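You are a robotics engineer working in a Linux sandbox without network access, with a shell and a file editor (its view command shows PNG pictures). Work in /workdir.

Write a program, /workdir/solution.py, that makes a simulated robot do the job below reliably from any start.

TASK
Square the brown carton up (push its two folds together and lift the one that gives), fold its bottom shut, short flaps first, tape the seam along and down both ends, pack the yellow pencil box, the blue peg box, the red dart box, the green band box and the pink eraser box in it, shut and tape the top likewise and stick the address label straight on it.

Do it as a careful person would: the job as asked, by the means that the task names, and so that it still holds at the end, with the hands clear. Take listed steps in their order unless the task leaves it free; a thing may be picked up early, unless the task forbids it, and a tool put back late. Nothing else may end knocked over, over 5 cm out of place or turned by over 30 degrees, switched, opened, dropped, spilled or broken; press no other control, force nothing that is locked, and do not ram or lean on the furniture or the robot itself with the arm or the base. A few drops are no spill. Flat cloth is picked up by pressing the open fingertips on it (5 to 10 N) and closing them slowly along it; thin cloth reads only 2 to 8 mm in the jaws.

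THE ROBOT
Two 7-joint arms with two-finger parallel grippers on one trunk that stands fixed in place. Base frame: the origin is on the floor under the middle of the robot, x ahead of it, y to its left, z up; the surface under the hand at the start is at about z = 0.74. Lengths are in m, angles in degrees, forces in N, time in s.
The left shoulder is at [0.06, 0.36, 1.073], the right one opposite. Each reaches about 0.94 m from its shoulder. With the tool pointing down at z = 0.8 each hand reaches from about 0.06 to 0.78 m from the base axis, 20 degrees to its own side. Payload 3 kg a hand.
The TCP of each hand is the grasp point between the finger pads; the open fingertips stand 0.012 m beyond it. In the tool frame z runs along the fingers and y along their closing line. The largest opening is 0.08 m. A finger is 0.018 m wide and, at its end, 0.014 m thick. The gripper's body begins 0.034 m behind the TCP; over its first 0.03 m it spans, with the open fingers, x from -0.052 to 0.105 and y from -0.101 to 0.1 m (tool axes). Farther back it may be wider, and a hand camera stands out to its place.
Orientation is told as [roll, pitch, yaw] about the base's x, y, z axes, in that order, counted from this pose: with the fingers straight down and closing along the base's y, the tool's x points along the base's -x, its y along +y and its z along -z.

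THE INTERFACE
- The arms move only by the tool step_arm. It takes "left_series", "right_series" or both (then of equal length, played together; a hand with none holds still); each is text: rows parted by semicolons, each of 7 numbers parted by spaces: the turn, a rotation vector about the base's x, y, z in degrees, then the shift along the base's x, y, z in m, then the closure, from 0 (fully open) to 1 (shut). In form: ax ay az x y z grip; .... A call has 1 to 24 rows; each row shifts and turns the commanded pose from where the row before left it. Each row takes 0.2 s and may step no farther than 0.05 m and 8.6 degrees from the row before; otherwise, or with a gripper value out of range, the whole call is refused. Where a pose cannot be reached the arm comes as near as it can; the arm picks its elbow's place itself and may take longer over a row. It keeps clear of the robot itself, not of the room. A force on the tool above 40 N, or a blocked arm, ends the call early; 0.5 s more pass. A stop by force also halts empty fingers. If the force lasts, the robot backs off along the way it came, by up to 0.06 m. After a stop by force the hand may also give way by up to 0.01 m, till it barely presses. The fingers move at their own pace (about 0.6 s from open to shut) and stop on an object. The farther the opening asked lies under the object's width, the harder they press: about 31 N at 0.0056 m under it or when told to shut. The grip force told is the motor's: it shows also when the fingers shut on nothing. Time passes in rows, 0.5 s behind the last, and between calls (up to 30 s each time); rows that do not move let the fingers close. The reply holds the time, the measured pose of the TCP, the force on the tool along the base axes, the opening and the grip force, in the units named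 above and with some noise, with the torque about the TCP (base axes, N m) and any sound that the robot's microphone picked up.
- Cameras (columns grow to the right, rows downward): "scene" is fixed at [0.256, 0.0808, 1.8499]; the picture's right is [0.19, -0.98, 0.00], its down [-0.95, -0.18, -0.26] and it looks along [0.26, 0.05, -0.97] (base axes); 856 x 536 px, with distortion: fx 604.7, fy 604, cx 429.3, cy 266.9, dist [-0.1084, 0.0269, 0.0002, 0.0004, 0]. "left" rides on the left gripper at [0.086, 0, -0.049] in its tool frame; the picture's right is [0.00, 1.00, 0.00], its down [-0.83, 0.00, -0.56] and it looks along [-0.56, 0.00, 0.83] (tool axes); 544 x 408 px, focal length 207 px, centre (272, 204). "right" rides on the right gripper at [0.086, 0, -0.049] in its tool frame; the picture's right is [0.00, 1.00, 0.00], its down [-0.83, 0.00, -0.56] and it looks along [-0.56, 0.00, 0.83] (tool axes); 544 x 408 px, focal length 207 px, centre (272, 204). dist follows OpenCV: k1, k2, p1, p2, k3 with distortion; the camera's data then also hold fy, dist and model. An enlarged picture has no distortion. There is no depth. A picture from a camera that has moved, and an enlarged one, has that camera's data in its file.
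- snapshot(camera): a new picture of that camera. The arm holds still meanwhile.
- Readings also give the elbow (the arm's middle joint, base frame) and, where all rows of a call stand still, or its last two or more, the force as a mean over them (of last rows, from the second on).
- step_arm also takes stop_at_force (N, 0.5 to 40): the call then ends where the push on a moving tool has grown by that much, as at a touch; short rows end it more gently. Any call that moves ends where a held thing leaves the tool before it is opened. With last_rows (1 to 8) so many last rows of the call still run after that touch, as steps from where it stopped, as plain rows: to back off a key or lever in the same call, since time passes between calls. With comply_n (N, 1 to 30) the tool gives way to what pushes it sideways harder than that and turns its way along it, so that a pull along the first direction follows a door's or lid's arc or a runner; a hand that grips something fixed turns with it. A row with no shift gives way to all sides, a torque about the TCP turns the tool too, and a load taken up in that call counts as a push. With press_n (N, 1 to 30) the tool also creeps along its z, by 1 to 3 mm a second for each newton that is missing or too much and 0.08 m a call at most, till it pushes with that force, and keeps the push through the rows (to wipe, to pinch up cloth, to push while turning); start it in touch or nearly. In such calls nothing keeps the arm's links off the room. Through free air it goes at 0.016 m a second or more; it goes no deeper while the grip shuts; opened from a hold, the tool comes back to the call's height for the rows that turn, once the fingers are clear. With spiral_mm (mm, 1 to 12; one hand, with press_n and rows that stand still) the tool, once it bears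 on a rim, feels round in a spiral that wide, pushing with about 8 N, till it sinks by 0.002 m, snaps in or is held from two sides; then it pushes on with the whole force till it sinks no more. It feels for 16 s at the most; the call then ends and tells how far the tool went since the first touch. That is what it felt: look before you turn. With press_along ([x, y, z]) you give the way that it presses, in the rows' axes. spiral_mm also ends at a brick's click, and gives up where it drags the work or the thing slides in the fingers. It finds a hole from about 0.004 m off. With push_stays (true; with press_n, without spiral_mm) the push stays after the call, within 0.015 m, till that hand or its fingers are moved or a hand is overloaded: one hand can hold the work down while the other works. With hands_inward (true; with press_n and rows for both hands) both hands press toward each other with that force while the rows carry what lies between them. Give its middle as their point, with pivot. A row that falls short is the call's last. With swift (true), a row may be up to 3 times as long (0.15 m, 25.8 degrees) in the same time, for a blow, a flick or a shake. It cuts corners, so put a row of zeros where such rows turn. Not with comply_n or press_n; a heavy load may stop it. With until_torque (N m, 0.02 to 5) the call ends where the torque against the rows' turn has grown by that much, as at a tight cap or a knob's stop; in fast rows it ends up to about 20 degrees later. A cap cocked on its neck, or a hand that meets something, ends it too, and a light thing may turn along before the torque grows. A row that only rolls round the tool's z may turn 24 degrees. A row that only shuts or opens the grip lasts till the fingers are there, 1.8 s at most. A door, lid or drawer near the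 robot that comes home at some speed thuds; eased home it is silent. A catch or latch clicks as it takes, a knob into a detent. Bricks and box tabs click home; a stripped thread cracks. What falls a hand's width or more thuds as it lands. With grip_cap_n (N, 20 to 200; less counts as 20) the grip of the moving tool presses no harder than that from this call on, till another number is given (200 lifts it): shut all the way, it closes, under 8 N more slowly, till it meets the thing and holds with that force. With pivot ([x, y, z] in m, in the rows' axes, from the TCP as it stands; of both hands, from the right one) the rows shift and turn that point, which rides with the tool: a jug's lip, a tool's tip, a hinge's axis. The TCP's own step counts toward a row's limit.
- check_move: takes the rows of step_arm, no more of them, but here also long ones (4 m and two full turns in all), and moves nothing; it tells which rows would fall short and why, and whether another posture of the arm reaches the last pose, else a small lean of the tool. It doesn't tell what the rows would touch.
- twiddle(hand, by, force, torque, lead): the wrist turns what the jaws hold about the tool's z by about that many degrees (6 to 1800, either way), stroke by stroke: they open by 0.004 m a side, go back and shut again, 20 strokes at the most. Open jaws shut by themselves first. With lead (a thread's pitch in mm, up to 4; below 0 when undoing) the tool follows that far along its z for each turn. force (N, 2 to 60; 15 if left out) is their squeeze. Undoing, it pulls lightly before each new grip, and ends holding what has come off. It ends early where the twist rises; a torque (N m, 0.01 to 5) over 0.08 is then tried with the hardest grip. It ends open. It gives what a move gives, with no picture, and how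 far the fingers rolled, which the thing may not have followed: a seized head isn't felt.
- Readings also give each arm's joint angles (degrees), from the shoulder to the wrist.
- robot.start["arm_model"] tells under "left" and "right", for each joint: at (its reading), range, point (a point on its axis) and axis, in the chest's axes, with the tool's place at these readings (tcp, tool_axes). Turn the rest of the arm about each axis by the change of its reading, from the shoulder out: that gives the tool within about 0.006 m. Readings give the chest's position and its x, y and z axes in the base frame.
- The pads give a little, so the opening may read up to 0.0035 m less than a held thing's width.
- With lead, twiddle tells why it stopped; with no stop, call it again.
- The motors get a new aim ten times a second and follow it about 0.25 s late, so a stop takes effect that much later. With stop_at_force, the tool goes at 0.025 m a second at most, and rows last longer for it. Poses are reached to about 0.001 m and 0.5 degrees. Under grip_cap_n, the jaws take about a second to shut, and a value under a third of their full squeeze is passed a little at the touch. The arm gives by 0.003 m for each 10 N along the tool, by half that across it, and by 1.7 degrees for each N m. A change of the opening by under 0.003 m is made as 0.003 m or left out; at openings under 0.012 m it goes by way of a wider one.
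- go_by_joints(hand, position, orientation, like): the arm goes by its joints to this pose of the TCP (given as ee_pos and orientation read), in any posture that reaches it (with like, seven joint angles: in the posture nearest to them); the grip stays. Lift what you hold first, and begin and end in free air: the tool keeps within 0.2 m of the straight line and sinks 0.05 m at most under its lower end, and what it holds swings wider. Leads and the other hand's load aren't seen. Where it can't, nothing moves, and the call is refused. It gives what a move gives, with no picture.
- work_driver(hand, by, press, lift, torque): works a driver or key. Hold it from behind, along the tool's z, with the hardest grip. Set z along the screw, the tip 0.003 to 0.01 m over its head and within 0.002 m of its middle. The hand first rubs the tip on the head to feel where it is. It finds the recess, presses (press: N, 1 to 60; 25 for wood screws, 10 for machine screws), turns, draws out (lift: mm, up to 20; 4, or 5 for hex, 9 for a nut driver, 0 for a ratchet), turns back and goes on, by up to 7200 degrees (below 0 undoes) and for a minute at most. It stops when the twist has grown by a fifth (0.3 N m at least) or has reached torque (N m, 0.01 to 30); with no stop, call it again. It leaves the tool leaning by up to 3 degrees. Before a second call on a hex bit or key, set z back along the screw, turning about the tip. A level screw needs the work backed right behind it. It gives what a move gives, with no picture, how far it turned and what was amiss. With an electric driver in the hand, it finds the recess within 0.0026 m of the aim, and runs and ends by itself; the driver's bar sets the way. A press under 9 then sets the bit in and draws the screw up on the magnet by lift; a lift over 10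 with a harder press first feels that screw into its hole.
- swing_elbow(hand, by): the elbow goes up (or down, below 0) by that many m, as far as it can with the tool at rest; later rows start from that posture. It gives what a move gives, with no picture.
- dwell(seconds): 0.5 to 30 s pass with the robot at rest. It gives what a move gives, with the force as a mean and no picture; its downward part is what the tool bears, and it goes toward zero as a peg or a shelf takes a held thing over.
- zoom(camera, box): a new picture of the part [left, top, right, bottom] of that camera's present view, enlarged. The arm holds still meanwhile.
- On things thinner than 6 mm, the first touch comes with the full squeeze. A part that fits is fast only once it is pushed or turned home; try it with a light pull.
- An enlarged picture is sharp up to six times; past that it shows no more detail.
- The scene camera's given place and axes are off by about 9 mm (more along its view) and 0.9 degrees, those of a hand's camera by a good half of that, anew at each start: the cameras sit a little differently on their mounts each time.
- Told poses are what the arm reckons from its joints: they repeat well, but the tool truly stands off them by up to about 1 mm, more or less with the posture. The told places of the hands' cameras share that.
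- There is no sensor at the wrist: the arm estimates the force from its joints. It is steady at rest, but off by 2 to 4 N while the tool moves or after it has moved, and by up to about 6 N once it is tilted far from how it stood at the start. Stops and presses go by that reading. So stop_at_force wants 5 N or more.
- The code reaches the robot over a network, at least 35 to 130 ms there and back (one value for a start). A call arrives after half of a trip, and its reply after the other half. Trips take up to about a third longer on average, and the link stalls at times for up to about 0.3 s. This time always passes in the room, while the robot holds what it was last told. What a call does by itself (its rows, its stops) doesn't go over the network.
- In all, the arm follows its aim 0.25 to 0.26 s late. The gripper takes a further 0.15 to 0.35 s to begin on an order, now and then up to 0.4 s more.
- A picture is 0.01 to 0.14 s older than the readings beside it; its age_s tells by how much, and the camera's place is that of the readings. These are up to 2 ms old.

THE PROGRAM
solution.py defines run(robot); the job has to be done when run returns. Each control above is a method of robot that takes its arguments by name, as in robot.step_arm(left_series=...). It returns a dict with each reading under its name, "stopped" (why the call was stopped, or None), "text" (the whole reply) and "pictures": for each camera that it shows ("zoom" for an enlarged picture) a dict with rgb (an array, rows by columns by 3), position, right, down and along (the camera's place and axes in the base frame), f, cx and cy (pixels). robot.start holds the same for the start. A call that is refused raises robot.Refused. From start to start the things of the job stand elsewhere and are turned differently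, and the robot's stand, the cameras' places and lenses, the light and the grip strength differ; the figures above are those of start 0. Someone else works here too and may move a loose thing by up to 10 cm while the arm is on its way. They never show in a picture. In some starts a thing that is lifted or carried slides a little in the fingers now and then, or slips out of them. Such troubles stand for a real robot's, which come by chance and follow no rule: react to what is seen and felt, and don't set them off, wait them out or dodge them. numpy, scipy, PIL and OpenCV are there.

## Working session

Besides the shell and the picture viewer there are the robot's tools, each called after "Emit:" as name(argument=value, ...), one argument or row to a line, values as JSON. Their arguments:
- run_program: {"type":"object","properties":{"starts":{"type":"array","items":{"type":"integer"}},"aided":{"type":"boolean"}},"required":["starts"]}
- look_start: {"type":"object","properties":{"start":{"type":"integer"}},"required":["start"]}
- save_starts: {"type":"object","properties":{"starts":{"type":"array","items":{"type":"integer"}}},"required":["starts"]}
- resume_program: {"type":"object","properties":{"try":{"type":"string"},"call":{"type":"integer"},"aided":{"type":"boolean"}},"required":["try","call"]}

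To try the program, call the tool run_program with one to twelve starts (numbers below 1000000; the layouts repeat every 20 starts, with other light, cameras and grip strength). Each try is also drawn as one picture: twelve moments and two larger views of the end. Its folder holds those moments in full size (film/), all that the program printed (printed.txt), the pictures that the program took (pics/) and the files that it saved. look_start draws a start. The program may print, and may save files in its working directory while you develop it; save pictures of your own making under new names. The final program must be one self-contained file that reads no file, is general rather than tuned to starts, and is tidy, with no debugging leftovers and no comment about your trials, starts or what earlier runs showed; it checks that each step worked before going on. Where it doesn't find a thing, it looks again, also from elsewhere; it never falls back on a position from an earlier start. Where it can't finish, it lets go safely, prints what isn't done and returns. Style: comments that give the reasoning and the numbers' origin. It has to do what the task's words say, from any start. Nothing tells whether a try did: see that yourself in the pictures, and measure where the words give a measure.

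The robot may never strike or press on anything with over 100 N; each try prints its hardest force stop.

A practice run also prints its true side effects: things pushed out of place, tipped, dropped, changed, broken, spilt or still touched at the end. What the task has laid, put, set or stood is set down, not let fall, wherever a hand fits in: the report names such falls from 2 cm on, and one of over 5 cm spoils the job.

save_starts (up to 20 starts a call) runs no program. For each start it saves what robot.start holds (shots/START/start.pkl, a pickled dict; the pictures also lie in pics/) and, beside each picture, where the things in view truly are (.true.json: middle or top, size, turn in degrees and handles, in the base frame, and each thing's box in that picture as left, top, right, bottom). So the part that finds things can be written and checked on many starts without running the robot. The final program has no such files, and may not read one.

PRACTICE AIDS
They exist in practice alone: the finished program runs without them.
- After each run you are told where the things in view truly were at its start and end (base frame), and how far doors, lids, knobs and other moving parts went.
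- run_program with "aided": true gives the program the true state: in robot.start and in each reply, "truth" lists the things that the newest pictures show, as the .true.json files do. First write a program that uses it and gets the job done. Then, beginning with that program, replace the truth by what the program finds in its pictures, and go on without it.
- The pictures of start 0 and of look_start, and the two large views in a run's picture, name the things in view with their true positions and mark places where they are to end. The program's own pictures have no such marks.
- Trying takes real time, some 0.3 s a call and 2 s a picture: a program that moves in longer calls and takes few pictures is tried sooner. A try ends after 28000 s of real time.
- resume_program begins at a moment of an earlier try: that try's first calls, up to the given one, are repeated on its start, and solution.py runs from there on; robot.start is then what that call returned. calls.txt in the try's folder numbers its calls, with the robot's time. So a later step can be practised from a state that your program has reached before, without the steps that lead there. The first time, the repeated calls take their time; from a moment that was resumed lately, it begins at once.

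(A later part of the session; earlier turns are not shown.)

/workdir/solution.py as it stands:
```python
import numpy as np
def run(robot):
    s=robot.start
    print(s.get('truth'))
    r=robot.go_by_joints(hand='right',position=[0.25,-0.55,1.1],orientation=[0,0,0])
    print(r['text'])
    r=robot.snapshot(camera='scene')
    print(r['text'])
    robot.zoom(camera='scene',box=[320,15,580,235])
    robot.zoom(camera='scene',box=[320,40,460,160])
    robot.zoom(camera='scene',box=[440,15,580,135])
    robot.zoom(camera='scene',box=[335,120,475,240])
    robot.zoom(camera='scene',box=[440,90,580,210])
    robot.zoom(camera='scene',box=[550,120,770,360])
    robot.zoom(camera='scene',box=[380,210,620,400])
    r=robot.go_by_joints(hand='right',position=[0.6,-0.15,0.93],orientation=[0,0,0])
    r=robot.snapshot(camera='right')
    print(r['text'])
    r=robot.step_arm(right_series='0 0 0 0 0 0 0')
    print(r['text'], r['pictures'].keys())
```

View /workdir/runs/002_start2/pics/003_zoom.png

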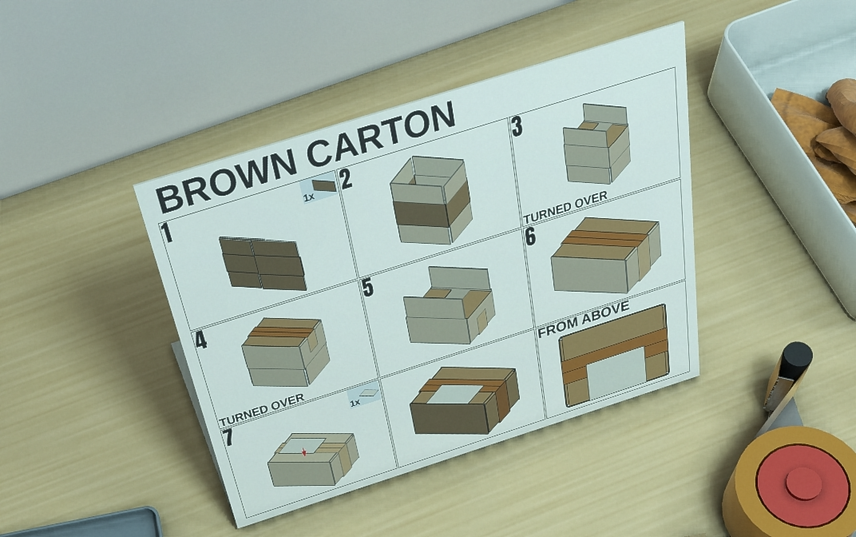

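View /workdir/runs/002_start2/pics/008_zoom.png

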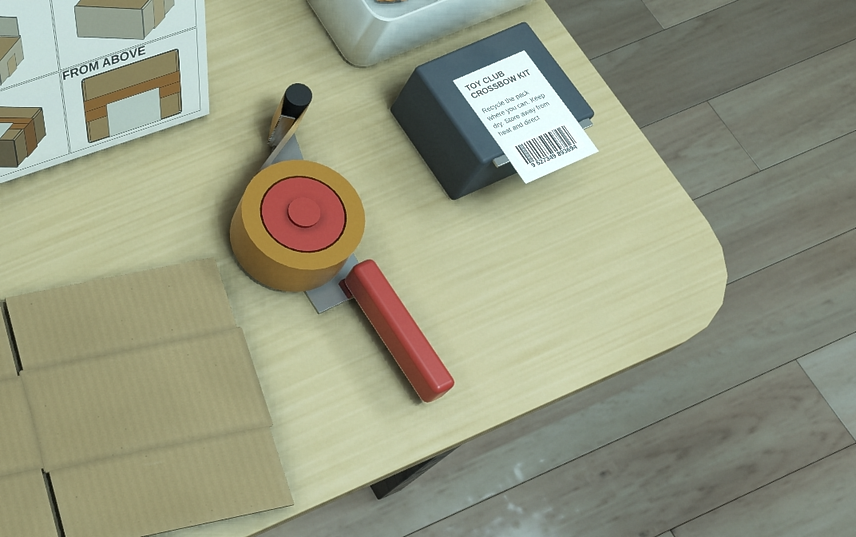

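View /workdir/runs/002_start2/pics/009_zoom.png

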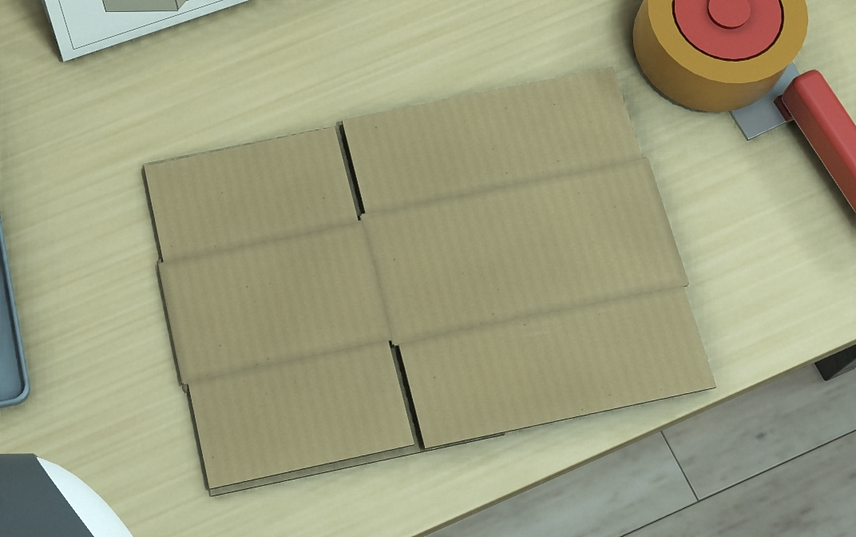

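View /workdir/runs/002_start2/film.png

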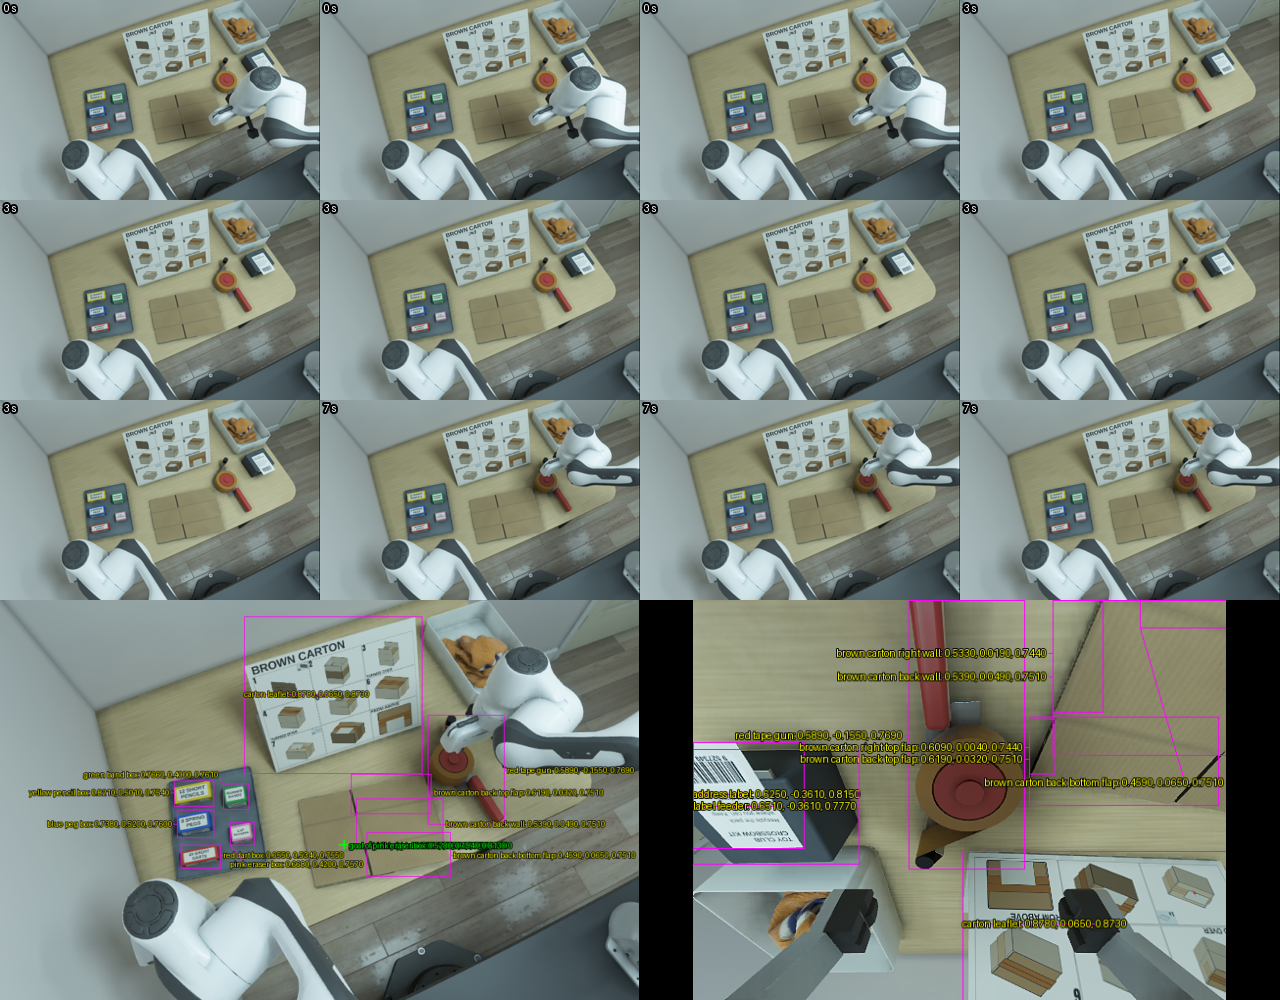

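View /workdir/runs/002_start2/pics/007_zoom.png

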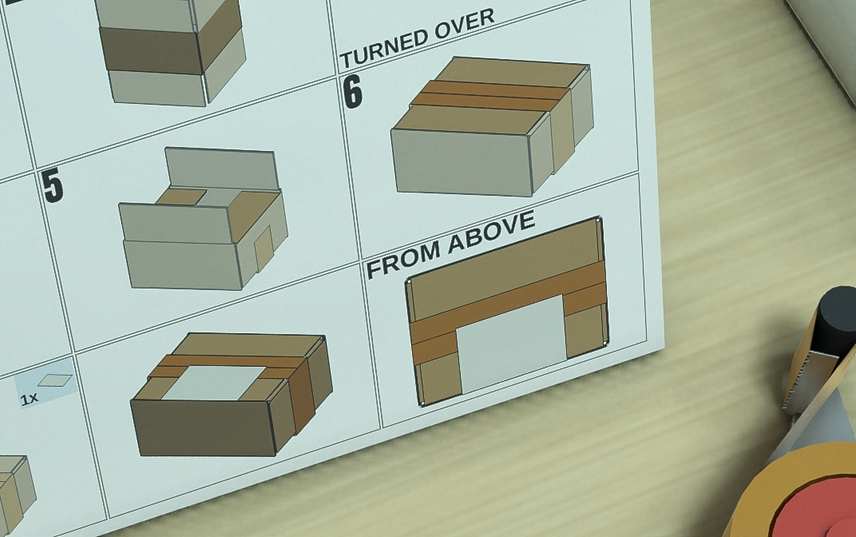

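View /workdir/runs/002_start2/pics/006_zoom.png

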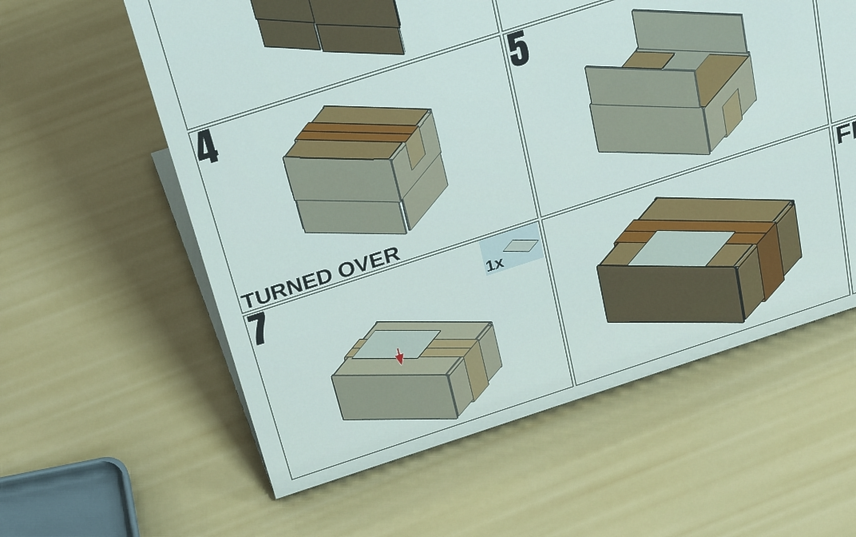

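```bash
mkdir -p /workdir/dev; cd /workdir; cat > dev/xlib.py <<'E'
import numpy as np, cv2, json, math
from scipy.spatial.transform import Rotation as Rot
np.set_printoptions(precision=4, suppress=True, linewidth=200)
A=lambda *a: np.array(a,float)
R0=np.diag([-1.,1.,-1.])
X,Y,Z=np.eye(3)
def unit(v): v=np.asarray(v,float); return v/np.linalg.norm(v)
def rot(axis,deg): return Rot.from_rotvec(unit(axis)*np.radians(deg)).as_matrix()
def rpy(r,p,y): return Rot.from_euler('xyz',[r,p,y],degrees=True).as_matrix()@R0
def to_rpy(R): return Rot.from_matrix(R@R0.T).as_euler('xyz',degrees=True)
def frame(z,x=None,y=None):
    z=unit(z)
    if x is not None:
        x=unit(x-z*np.dot(x,z)); y=np.cross(z,x)
    else:
        y=unit(y-z*np.dot(y,z)); x=np.cross(y,z)
    return np.c_[x,y,z]
class Bot:
    def __init__(s,robot):
        s.r=robot; s.last=None; s.p={}; s.R={}; s.g={}; s.n=0
        st=robot.start
        if 'left_ee_pos' not in st: st=robot.dwell(seconds=0.5)
        s.take(st); s.sync('left'); s.sync('right')
        for h in('left','right'): s.g[h]=1.0 if st[h+'_gripper_force']>5 else float(np.clip(1-st[h+'_width']/0.08,0,1))
    def take(s,r):
        if 'left_ee_pos' in r: s.last=r
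        return r
    def pos(s,h): return np.array(s.last[h+'_ee_pos'])
    def ori(s,h): return rpy(*s.last[h+'_orientation'])
    def F(s,h): return np.array(s.last.get(h+'_mean force',s.last[h+'_ft_force']))
    def sync(s,h): s.p[h]=s.pos(h); s.R[h]=s.ori(h)
    def show(s,tag='',hs=('left','right')):
        L=s.last
        t=f"[{tag}] t={L['time']}"
        for h in hs: t+=f" | {h[0].upper()} {s.pos(h)} e{np.round((s.pos(h)-s.p[h])*1000,1)} o{L[h+'_orientation']} F{np.round(s.F(h),1)} w{L[h+'_width']}"
        snd=[l for l in L['text'].split('\n') if 'sound' in l.lower() or 'hear' in l.lower()]
        print(t, ('STOP:'+str(L['stopped'])) if L['stopped'] else '', *snd)
    def joints(s,h,p,R,like=None):
        kw={} if like is None else {'like':[float(v) for v in like]}
        r=s.take(s.r.go_by_joints(hand=h,position=[float(v) for v in p],orientation=[float(v) for v in to_rpy(R)],**kw))
        s.sync(h); return r
    def move(s,left=None,right=None,step=0.04,turn=8.0,**kw):
        """left/right: list of (p,R,g) waypoints (None keeps); equal length when both"""
        ways={h:w for h,w in(('left',left),('right',right)) if w is not None}
        ways={h:([w] if isinstance(w,tuple) else w) for h,w in ways.items()}
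        n=max(len(w) for w in ways.values())
        cur={h:(s.p[h],s.R[h],s.g[h]) for h in ways}; rows={h:[] for h in ways}
        for i in range(n):
            tg={}
            for h,w in ways.items():
                q=list(w[min(i,len(w)-1)])+[None]*2
                tg[h]=tuple(cur[h][k] if q[k] is None else (np.asarray(q[k],float) if k<2 else q[k]) for k in range(3))
            m=1
            for h in ways:
                w=Rot.from_matrix(tg[h][1]@cur[h][1].T).as_rotvec(degrees=True)
                m=max(m,math.ceil(np.linalg.norm(tg[h][0]-cur[h][0])/step-1e-6),math.ceil(np.linalg.norm(w)/turn-1e-6))
            for h in ways:
                w=Rot.from_matrix(tg[h][1]@cur[h][1].T).as_rotvec(degrees=True)
                for k in range(1,m+1):
                    rows[h].append((cur[h][0]+(tg[h][0]-cur[h][0])*k/m,Rot.from_rotvec(w*k/m,degrees=True).as_matrix()@cur[h][1],tg[h][2]))
                cur[h]=tg[h]
        N=len(next(iter(rows.values())))
        for a in range(0,N,24):
            args={}
            for h in ways:
                p,R=s.p[h],s.R[h]; t=[]
                for q,Q,g in rows[h][a:a+24]:
                    w=Rot.from_matrix(Q@R.T).as_rotvec(degrees=True)
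                    t.append(' '.join(f'{v:.4f}' for v in w)+' '+' '.join(f'{v:.6f}' for v in q-p)+f' {g:.4f}'); p,R=q,Q
                args[h+'_series']='; '.join(t); s.p[h],s.R[h],s.g[h]=p,R,g
            r=s.take(s.r.step_arm(**args,**kw))
            if r['stopped'] or kw.get('press_n') or kw.get('comply_n'):
                for h in ways: s.sync(h)
            if r['stopped']: break
        return r
    def go(s,h,p=None,R=None,g=None,**kw): return s.move(**{h:(p,R,g)},**kw)
    def by(s,h,d,**kw): return s.go(h,s.p[h]+np.asarray(d,float),**kw)
    def wait(s,t=0.5): return s.take(s.r.dwell(seconds=t))
    def snap(s,c='scene'):
        r=s.r.snapshot(camera=c); s.truth={t['name'].replace('brown carton ',''):t for t in r.get('truth',[])}; return r['pictures'][c]
    def look(s,p,w=0.5,c='scene'):
        """zoom on a world point, w metres wide"""
        if c=='scene':
            if not hasattr(s,'cam'):
                s.cam=s.r.start.get('pictures',{}).get('scene') or s.snap()
            k=s.cam
        else:
            R=s.ori(c); k=dict(position=s.pos(c)+R@A(.086,0,-.049),right=R@Y,down=R@A(-.827,0,-.562),along=R@A(-.562,0,.827),f=206.9,cx=272,cy=204)
        d=np.asarray(p)-k['position']; z=d@k['along']; u=k['cx']+k['f']*(d@k['right'])/z; v=k['cy']+k['f']*(d@k['down'])/z; a=k['f']*w/2/z
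        W,H=(856,536) if c=='scene' else (544,408); b=a*H/W
        u=min(max(u,a),W-a); v=min(max(v,b),H-b)
        r=s.r.zoom(camera=c,box=[int(max(0,u-a)),int(max(0,v-b)),int(min(W,u+a)),int(min(H,v+b))])
        s.truth={t['name'].replace('brown carton ',''):t for t in r.get('truth',[])}
        return r['pictures']['zoom']
    def angles(s):
        T=s.truth
        print('   ',{k.replace(' flap','').replace('bottom','b').replace('top','t'):v['now'] for k,v in T.items() if 'now' in v}, {k:T['brown carton'][k] for k in('centre','yaw','tilt')} if 'brown carton' in T else '')
E
cat > dev/b.sh <<'E'
#!/bin/bash
# build an experiment: lib + stdin
cat /workdir/dev/xlib.py - > /workdir/solution.py
E
chmod +x dev/b.sh
cat > dev/mont.py <<'E'
import sys,glob,os
from PIL import Image,ImageDraw
# usage: mont.py run(or 'last') cols width [indices or pattern]
run=sys.argv[1]
if run=='last': run=sorted(glob.glob('/workdir/runs/*'),key=os.path.getmtime)[-1]
elif not os.path.isdir(run): run=glob.glob(f'/workdir/runs/{run}*')[0]
cols=int(sys.argv[2]); W=int(sys.argv[3])
fs=[f for f in sorted(glob.glob(run+'/pics/*.png')) if not os.path.basename(f).startswith('000')]
sel=sys.argv[4:]
if sel:
    if sel[0]=='film': fs=sorted(glob.glob(run+'/film/*.png'))
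    elif ':' in sel[0]:
        a,b=sel[0].split(':'); fs=fs[int(a) if a else None:int(b) if b else None]
    elif sel[0].isdigit(): fs=[f for f in fs if int(os.path.basename(f).split('_')[0]) in map(int,sel)]
    else: fs=[f for f in fs if sel[0] in f]
ims=[Image.open(f).convert('RGB') for f in fs]
H=max(int(i.size[1]*W/i.size[0]) for i in ims)
rows=(len(ims)+cols-1)//cols
M=Image.new('RGB',(cols*W,rows*H))
for k,(f,i) in enumerate(zip(fs,ims)):
    i=i.resize((W,int(i.size[1]*W/i.size[0])),Image.LANCZOS); ImageDraw.Draw(i).text((3,3),os.path.basename(f)[:-4],fill=(255,255,0),stroke_width=1,stroke_fill=(0,0,0))
    M.paste(i,(k%cols*W,k//cols*H))
M.save('/workdir/pics/m.png'); print(run,len(ims),M.size)
E
dev/b.sh <<'E'
def run(robot):
    import time
    b=Bot(robot); t0=time.time()
    b.joints('right',A(.45,-.15,1.05),rpy(0,0,0)); b.show('r')
    b.joints('left',A(.45,.25,1.02),frame(-Y+A(0,0,-.3),x=Z)); b.show('l'); print(b.last['left_joint angles'])
    b.look(A(.45,-.15,1.1),0.4,'left')
    b.go('right',R=rpy(0,0,-90),g=1); b.wait(1); b.look(A(.45,-.15,1.1),0.4,'left')
    b.go('right',R=rpy(0,0,90),g=0.5); b.wait(1); b.look(A(.45,-.15,1.1),0.4,'left')
    b.look(A(.45,-.15,1.06),0.15,'left')
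    print(time.time()-t0)
    b.joints('left',A(.35,.5,1.05),rpy(0,0,0))
    b.go('right',A(.62,-.27,.92),rpy(0,0,0),0); b.snap('right'); print(b.truth.get('red tape gun'))
    b.show('x')
E
```

```text
(no output)
```

Emit:
run_program(
  starts=[8],
  aided=true,
)

```text
start 8: the program ran to its end; ended at 20 s after 13 calls; force stops 1, the hardest at 40 N; side effects: none; picture: runs/003_start8/film.png
truly, at the start (base frame, m): brown carton middle [0.478, 0.02, 0.742], turned -90.0 degrees; yellow pencil box middle [0.41, 0.441, 0.754], turned 4.0 degrees; brown carton inside top [0.438, 0.02, 0.813], turned -90.0 degrees; blue peg box middle [0.413, 0.356, 0.76], turned 4.0 degrees; red dart box middle [0.422, 0.272, 0.755], turned 4.0 degrees; green band box middle [0.521, 0.415, 0.761], turned 4.0 degrees; pink eraser box middle [0.528, 0.315, 0.757], turned 4.0 degrees; address label middle [0.522, -0.485, 0.815], turned -90.0 degrees; brown carton back top flap middle [0.559, -0.12, 0.751], turned to 0.0 degrees (shut 90.0, open 0.0); brown carton front top flap middle [0.559, 0.02, 0.742], turned to 0.0 degrees (shut 90.0, open 0.0); brown carton left top flap middle [0.555, 0.05, 0.748], turned to 0.0 degrees (shut 90.0, open 0.0); brown carton back wall middle [0.478, -0.12, 0.751], turned to 178.0 degrees (shut 90.0, open 0.0); brown carton left wall middle [0.478, 0.05, 0.748], turned to 2.0 degrees (shut 90.0, open 0.0); carton leaflet middle [0.788, -0.055, 0.873], turned -90.0 degrees; brown carton back bottom flap middle [0.397, -0.12, 0.751], turned to 0.0 degrees (shut 90.0, open 0.0); brown carton front bottom flap middle [0.397, 0.02, 0.742], turned to 0.0 degrees (shut 90.0, open 0.0)
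truly, at the end (base frame, m): brown carton middle [0.478, 0.02, 0.742], turned -90.0 degrees; yellow pencil box middle [0.41, 0.441, 0.754], turned 4.0 degrees; brown carton inside top [0.438, 0.02, 0.813], turned -90.0 degrees; blue peg box middle [0.413, 0.356, 0.76], turned 4.0 degrees; red dart box middle [0.422, 0.272, 0.755], turned 4.0 degrees; green band box middle [0.521, 0.415, 0.761], turned 4.0 degrees; pink eraser box middle [0.528, 0.315, 0.757], turned 4.0 degrees; address label middle [0.522, -0.485, 0.815], turned -90.0 degrees; red tape gun middle [0.504, -0.324, 0.769], turned 0.0 degrees; brown carton right top flap middle [0.555, -0.15, 0.744], turned to -0.0 degrees (shut 90.0, open 0.0); brown carton back top flap middle [0.559, -0.12, 0.751], turned to 0.0 degrees (shut 90.0, open 0.0); brown carton right wall middle [0.478, -0.15, 0.744], turned to 2.0 degrees (shut 90.0, open 0.0); label feeder middle [0.548, -0.485, 0.777], turned -90.0 degrees; brown carton back wall middle [0.478, -0.12, 0.751], turned to 178.0 degrees (shut 90.0, open 0.0); grey stock tray middle [0.463, 0.36, 0.746], turned 4.0 degrees; carton leaflet middle [0.788, -0.055, 0.873], turned -90.0 degrees
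truly, parts that move: brown carton back top flap turns from 90 (shut) to 0 (open) degrees: 0 at the start, 0 to 0 on the way, 0 at the end; brown carton front top flap turns from 90 (shut) to 0 (open) degrees: 0 at the start, 0 to 0 on the way, 0 at the end; brown carton left top flap turns from 90 (shut) to 0 (open) degrees: 0 at the start, 0 to 0 on the way, 0 at the end; brown carton back wall turns from 90 (shut) to 0 (open) degrees: 178 at the start, 178 to 178 on the way, 178 at the end; brown carton left wall turns from 90 (shut) to 0 (open) degrees: 2 at the start, 2 to 2 on the way, 2 at the end; brown carton back bottom flap turns from 90 (shut) to 0 (open) degrees: 0 at the start, 0 to 0 on the way, 0 at the end; brown carton front bottom flap turns from 90 (shut) to 0 (open) degrees: 0 at the start, 0 to 0 on the way, 0 at the end; brown carton left bottom flap turns from 90 (shut) to 0 (open) degrees: 0 at the start, 0 to 0 on the way, 0 at the end
[r] t=1.6 | L [0.4862 0.3618 1.0752] e[ 0.3 -0.4  0. ] o[0.0, 0.0, 0.0] F[ 0.7  0.4 -0.5] w0.0801 | R [ 0.4501 -0.1504  1.0498] e[0. 0. 0.] o[0.1, -0.1, 0.0] F[1.  1.5 0.6] w0.0801 
[l] t=4.0 | L [0.45   0.2504 1.0195] e[0. 0. 0.] o[0.4, 73.5, 90.3] F[ 0.9  0.8 -2. ] w0.0801 | R [ 0.4499 -0.1504  1.0498] e[-0.2  0.   0. ] o[0.0, 0.0, 0.0] F[ 0.   1.5 -0.3] w0.0801 
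[0.8, -7.4, -12.2, 149.2, 69.9, 82.7, 37.9]
8.407190799713135
{'name': 'red tape gun', 'centre': [0.504, -0.324, 0.769], 'size': [0.307, 0.125, 0.058], 'yaw': 0.0, 'tilt': 0, 'foot_top_z': [0.74, 0.798], 'handles': [[0.41, -0.342, 0.769]]}
[x] t=19.9 | L [0.4087 0.3086 1.0122] e[-0.2  0.2 -0.2] o[-32.4, 45.8, 43.1] F[ 1.1  0.7 -1.1] w0.0801 | R [ 0.6206 -0.2703  0.9206] e[ 0.6 -0.3  0.6] o[0.0, 0.1, 0.2] F[-1.9  0.4  1.5] w0.0801
```

```bash
cd /workdir; python3 dev/mont.py last 2 640
```

```text
/workdir/runs/003_start8 5 (1280, 1440)
```

View /workdir/pics/m.png

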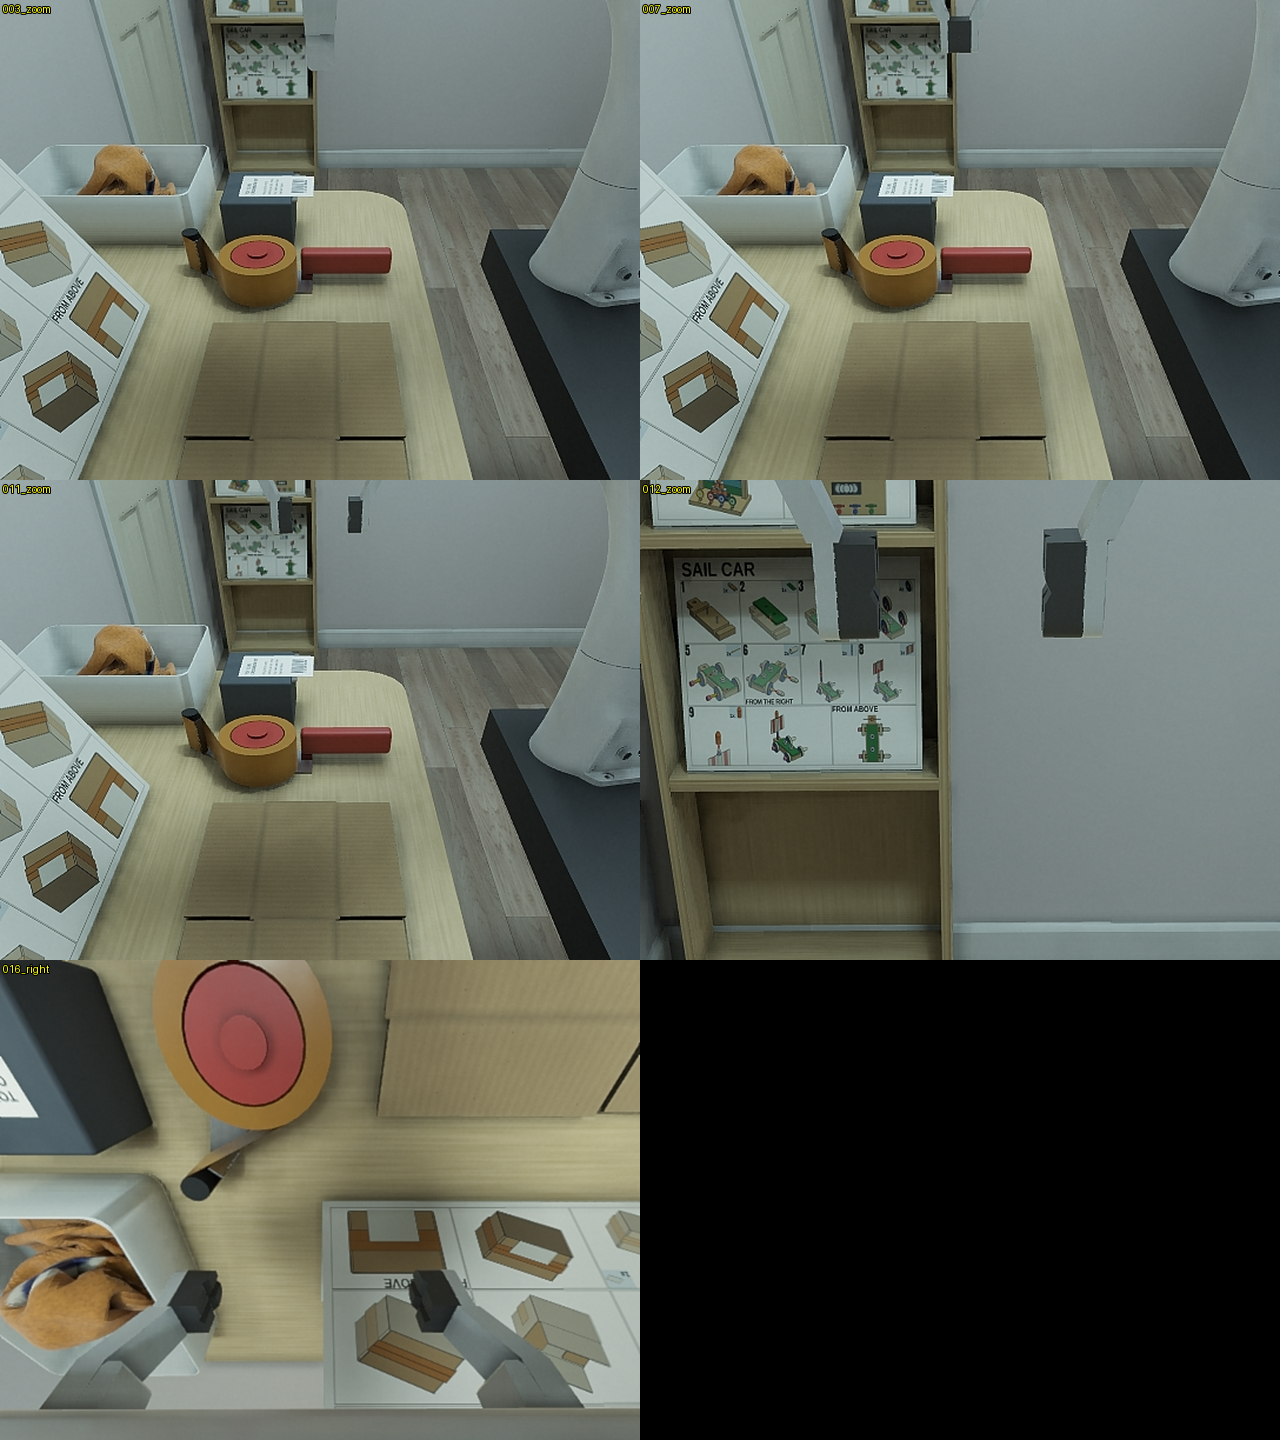

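```bash
cd /workdir; cat >> dev/xlib.py <<'E'
CAM_P=A(.086,0,-.049); CAM_R=np.c_[Y,A(-.8268,0,-.5625),A(-.5625,0,.8268)]
def cam_pose(eye,target,down):
    """tool pose that puts the hand camera at eye, looking at target, picture-down along down"""
    Rc=frame(np.asarray(target,float)-eye,y=np.asarray(down,float)); R=Rc@CAM_R.T
    return np.asarray(eye)-R@CAM_P,R
E
dev/b.sh <<'E'
def run(robot):
    b=Bot(robot)
    b.joints('right',A(.45,-.15,.98),rpy(0,0,0)); b.show('r')
    T=A(.45,-.15,1.05)
    p,R=cam_pose(A(.45,.25,1.06),T,X); b.joints('left',p,R); b.show('l'); print(b.last['left_joint angles'])
    b.look(T,0.36,'left')
    b.go('right',R=rpy(0,0,-90),g=1); b.wait(1); b.look(T,0.36,'left')
    b.go('left',A(.35,.5,1.05),rpy(0,0,0)); b.show('back')
    G=A(.59,-.33,.77)
    p,R=cam_pose(G+A(0,0,.25),G,X); b.go('right',p,R,0); b.show('g'); b.look(G,.22,'right')
    G=A(.45,-.33,.77)
    p,R=cam_pose(G+A(0,0,.25),G,X); b.go('right',p,R,0); b.show('g'); b.look(G,.26,'right')
    G=A(.63,-.34,.77)
    p,R=cam_pose(G+A(-.02,.16,.14),G,A(0,-1,0)); b.go('right',p,R,0); b.show('g'); b.look(G,.14,'right')
    p,R=cam_pose(G+A(0,0,.18),G,X); b.go('right',p,R,0); b.show('g'); b.look(G,.11,'right')
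E
```

```text
(no output)
```

Emit:
run_program(
  starts=[8],
)

```text
start 8: the program ran to its end; ended at 22 s after 15 calls; force stops 1, the hardest at 40 N; side effects: none; picture: runs/004_start8/film.png
truly, at the start (base frame, m): brown carton middle [0.478, 0.02, 0.742], turned -90.0 degrees; yellow pencil box middle [0.41, 0.441, 0.754], turned 4.0 degrees; brown carton inside top [0.438, 0.02, 0.813], turned -90.0 degrees; blue peg box middle [0.413, 0.356, 0.76], turned 4.0 degrees; red dart box middle [0.422, 0.272, 0.755], turned 4.0 degrees; green band box middle [0.521, 0.415, 0.761], turned 4.0 degrees; pink eraser box middle [0.528, 0.315, 0.757], turned 4.0 degrees; address label middle [0.522, -0.485, 0.815], turned -90.0 degrees; brown carton back top flap middle [0.559, -0.12, 0.751], turned to 0.0 degrees (shut 90.0, open 0.0); brown carton front top flap middle [0.559, 0.02, 0.742], turned to 0.0 degrees (shut 90.0, open 0.0); brown carton left top flap middle [0.555, 0.05, 0.748], turned to 0.0 degrees (shut 90.0, open 0.0); brown carton back wall middle [0.478, -0.12, 0.751], turned to 178.0 degrees (shut 90.0, open 0.0); brown carton left wall middle [0.478, 0.05, 0.748], turned to 2.0 degrees (shut 90.0, open 0.0); carton leaflet middle [0.788, -0.055, 0.873], turned -90.0 degrees; brown carton back bottom flap middle [0.397, -0.12, 0.751], turned to 0.0 degrees (shut 90.0, open 0.0); brown carton front bottom flap middle [0.397, 0.02, 0.742], turned to 0.0 degrees (shut 90.0, open 0.0)
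truly, at the end (base frame, m): brown carton middle [0.478, 0.02, 0.742], turned -90.0 degrees; yellow pencil box middle [0.41, 0.441, 0.754], turned 4.0 degrees; brown carton inside top [0.438, 0.02, 0.813], turned -90.0 degrees; blue peg box middle [0.413, 0.356, 0.76], turned 4.0 degrees; red dart box middle [0.422, 0.272, 0.755], turned 4.0 degrees; green band box middle [0.521, 0.415, 0.761], turned 4.0 degrees; pink eraser box middle [0.528, 0.315, 0.757], turned 4.0 degrees; address label middle [0.522, -0.485, 0.815], turned -90.0 degrees; red tape gun middle [0.504, -0.324, 0.769], turned 0.0 degrees; label feeder middle [0.548, -0.485, 0.777], turned -90.0 degrees; orange t-shirt middle [0.794, -0.544, 0.776], its own corners (two of the hem, then the upper outer ends) [[0.799, -0.623, 0.745], [0.79, -0.551, 0.745], [0.892, -0.494, 0.745], [0.717, -0.598, 0.745]], the middle of its top edge [0.817, -0.46, 0.749], 20% lying open; brown carton right top flap middle [0.555, -0.15, 0.744], turned to -0.0 degrees (shut 90.0, open 0.0); white washing tub middle [0.803, -0.547, 0.78], turned 0.0 degrees; brown carton back top flap middle [0.559, -0.12, 0.751], turned to 0.0 degrees (shut 90.0, open 0.0); brown carton right wall middle [0.478, -0.15, 0.744], turned to 2.0 degrees (shut 90.0, open 0.0); carton leaflet middle [0.788, -0.055, 0.873], turned -90.0 degrees
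truly, parts that move: brown carton back top flap turns from 90 (shut) to 0 (open) degrees: 0 at the start, 0 to 0 on the way, 0 at the end; brown carton front top flap turns from 90 (shut) to 0 (open) degrees: 0 at the start, 0 to 0 on the way, 0 at the end; brown carton left top flap turns from 90 (shut) to 0 (open) degrees: 0 at the start, 0 to 0 on the way, 0 at the end; brown carton back wall turns from 90 (shut) to 0 (open) degrees: 178 at the start, 178 to 178 on the way, 178 at the end; brown carton left wall turns from 90 (shut) to 0 (open) degrees: 2 at the start, 2 to 2 on the way, 2 at the end; brown carton back bottom flap turns from 90 (shut) to 0 (open) degrees: 0 at the start, 0 to 0 on the way, 0 at the end; brown carton front bottom flap turns from 90 (shut) to 0 (open) degrees: 0 at the start, 0 to 0 on the way, 0 at the end; brown carton left bottom flap turns from 90 (shut) to 0 (open) degrees: 0 at the start, 0 to 0 on the way, 0 at the end
[r] t=1.8 | L [0.4862 0.3618 1.0751] e[ 0.3 -0.4 -0.1] o[0.0, 0.0, 0.0] F[ 0.8 -0.3 -0.4] w0.0801 | R [ 0.45   -0.1503  0.9798] e[0. 0. 0.] o[0.0, -0.1, 0.0] F[0.3 2.2 0.5] w0.0801 
[l] t=4.2 | L [0.4938 0.1609 1.0576] e[0. 0. 0.] o[-88.6, 1.0, -34.2] F[ 1.4  1.3 -2.5] w0.0801 | R [ 0.4501 -0.1504  0.9798] e[ 0.1 -0.1  0. ] o[0.0, 0.0, 0.0] F[-0.3  1.8  0.5] w0.0801 
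[-3.2, 18.0, 3.3, 117.7, 62.5, 111.5, -50.1]
[back] t=11.7 | L [0.3811 0.4266 1.0521] e[0. 0. 0.] o[-19.3, 4.6, -6.6] F[ 0.9 -0.1 -1.3] w0.0801 | R [ 0.45   -0.1501  0.9801] e[0.  0.2 0.3] o[0.0, 0.2, -90.1] F[-0.9  3.8  0.8] w0.0 STOP:stopped in row 11 (left hand): the force on the tool passed its limit at 40 N (the readings are from after the stop); the commanded pose is now the measured one
[g] t=14.6 | L [0.3809 0.4264 1.0523] e[-0.2 -0.2  0.2] o[-19.5, 4.6, -6.7] F[ 0.3 -0.4  0.1] w0.0801 | R [ 0.6333 -0.3301  0.9317] e[-0.2 -0.1  0.6] o[0.1, 34.4, 0.1] F[-1.   2.7  0.9] w0.0801 
[g] t=16.0 | L [0.3813 0.4264 1.0521] e[ 0.2 -0.2  0. ] o[-19.5, 4.6, -6.7] F[ 1.1 -0.1 -0.2] w0.0801 | R [ 0.493  -0.3301  0.9311] e[-0.5 -0.1 -0. ] o[-0.1, 34.3, -0.2] F[1.4 3.5 0.6] w0.0801 
[g] t=19.2 | L [0.3812 0.4257 1.0522] e[ 0.1 -0.9  0.1] o[-19.4, 4.6, -6.7] F[ 1.2 -1.5  0.7] w0.0801 | R [ 0.6129 -0.2759  0.8842] e[-0.8 -0.5  0.2] o[8.3, -13.7, -92.3] F[-0.7  0.4 -0.2] w0.0801 
[g] t=22.4 | L [0.3811 0.4262 1.052 ] e[ 0.  -0.4 -0.1] o[-19.5, 4.6, -6.7] F[1.1 0.  0.6] w0.0801 | R [ 0.6729 -0.3413  0.8607] e[-0.6 -1.3 -0.4] o[0.1, 34.2, -0.1] F[-0.1  2.1  1.6] w0.0801
```

```bash
cd /workdir; python3 dev/mont.py last 2 700
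```

```text
/workdir/runs/004_start8 6 (1400, 1575)
```

View /workdir/pics/m.png

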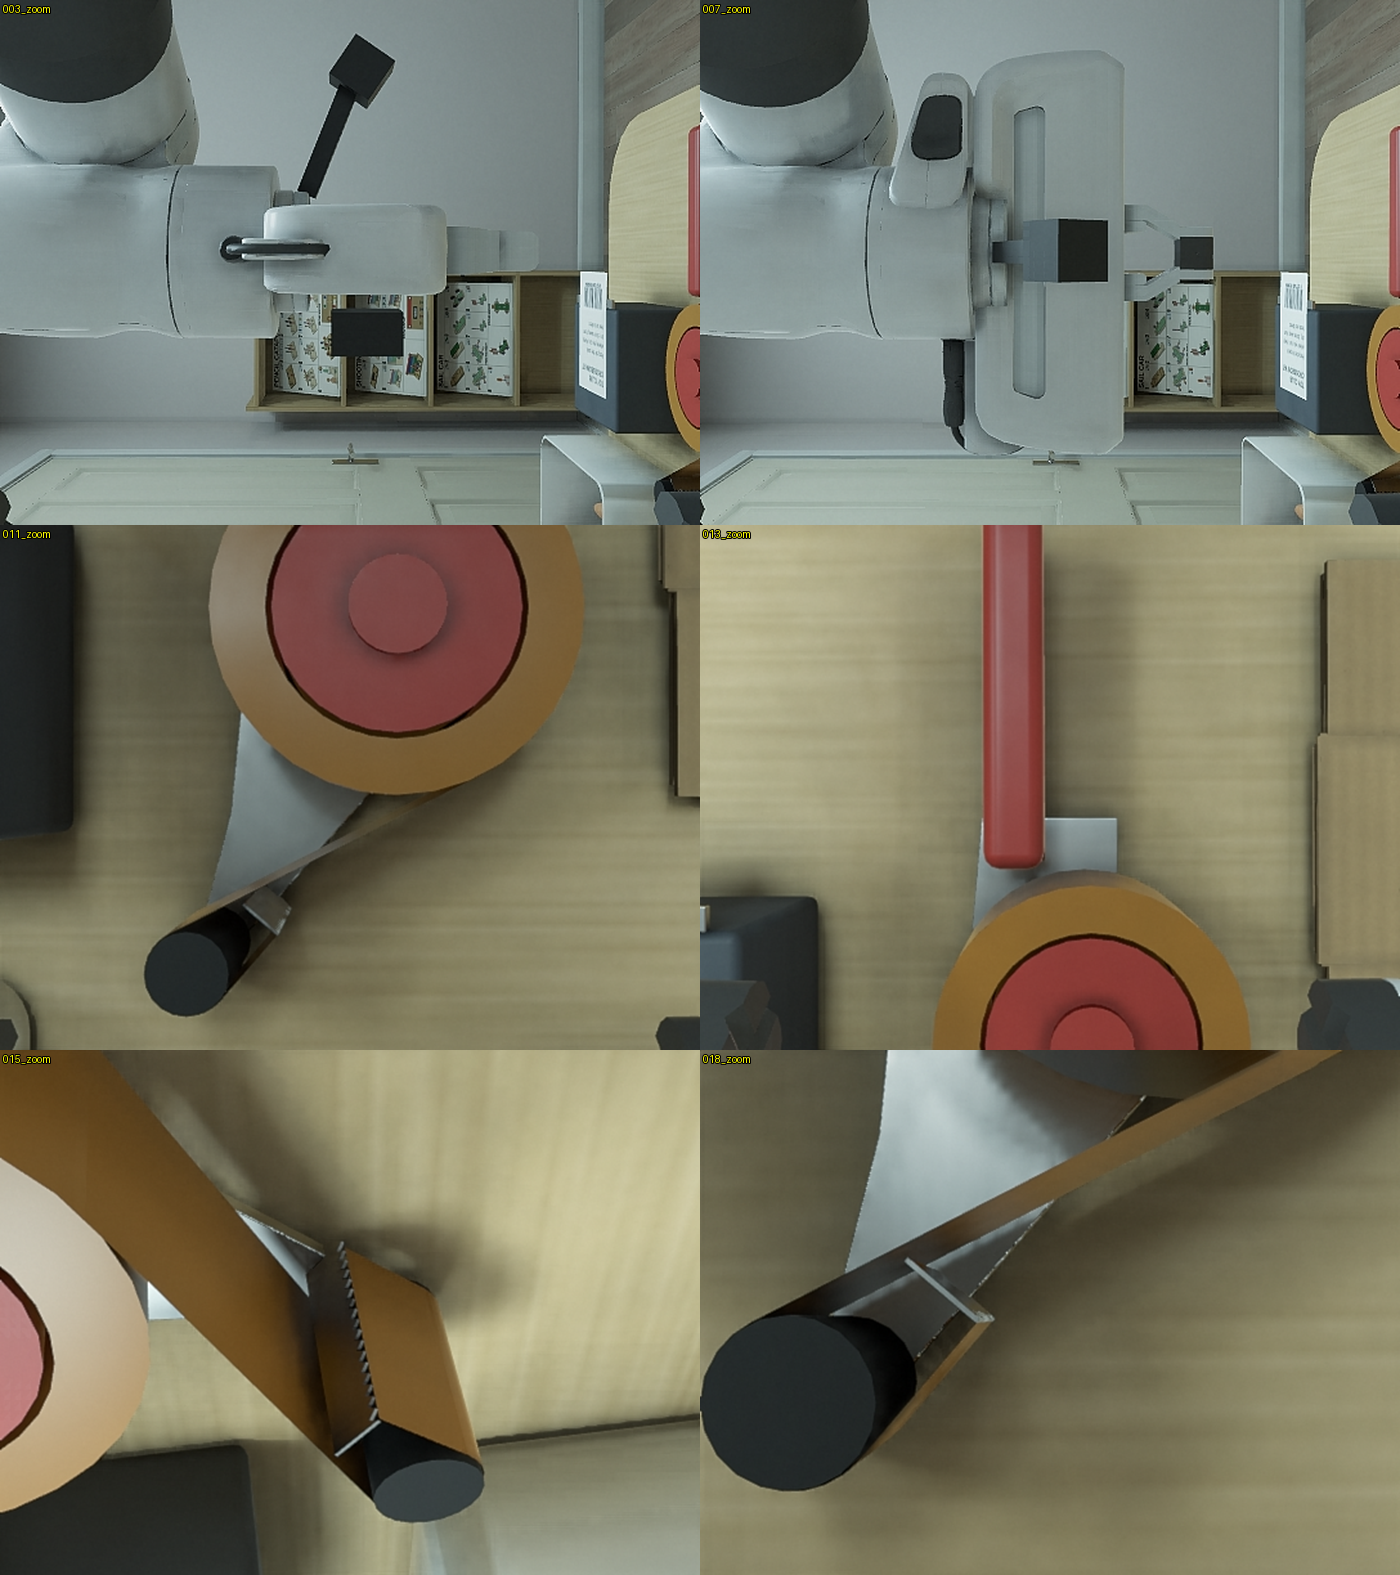

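```bash
cd /workdir; python3 dev/mont.py last 4 350 film; python3 - <<'E'
import pickle,numpy as np,cv2,json
# top-down views of the start pictures, to see table and walls
def rect(p,z=0.74,x0=0.0,x1=1.2,y0=-0.9,y1=0.9,res=0.004):
    xs=np.arange(x1,x0,-res); ys=np.arange(y1,y0,-res)
    P=np.stack(np.broadcast_arrays(xs[:,None],ys[None,:],z),-1)-p['position']
    a=P@p['right']/(P@p['along']); b=P@p['down']/(P@p['along']); r=a*a+b*b; k=p['dist']; s=1+k[0]*r+k[1]*r*r
    return cv2.remap(p['rgb'],(p['cx']+p['f']*a*s).astype('f4'),(p['cy']+p['fy']*b*s).astype('f4'),cv2.INTER_LINEAR)
ims=[]
for s in range(12):
    d=pickle.load(open(f'shots/{s}/start.pkl','rb')); im=rect(d['pictures']['scene']).copy()
    for x in(0.3,0.6,0.9): cv2.line(im,(0,int((1.2-x)/.004)),(449,int((1.2-x)/.004)),(255,0,0),1)
    for y in(-.6,0,.6): cv2.line(im,(int((.9-y)/.004),0),(int((.9-y)/.004),299),(255,0,0),1)
    cv2.putText(im,str(s),(5,20),0,.7,(255,255,0),2); ims.append(im)
cv2.imwrite('pics/r.png',np.vstack([np.hstack(ims[i:i+3]) for i in range(0,12,3)])[...,::-1])
E
```

```text
/workdir/runs/004_start8 12 (1400, 654)
```

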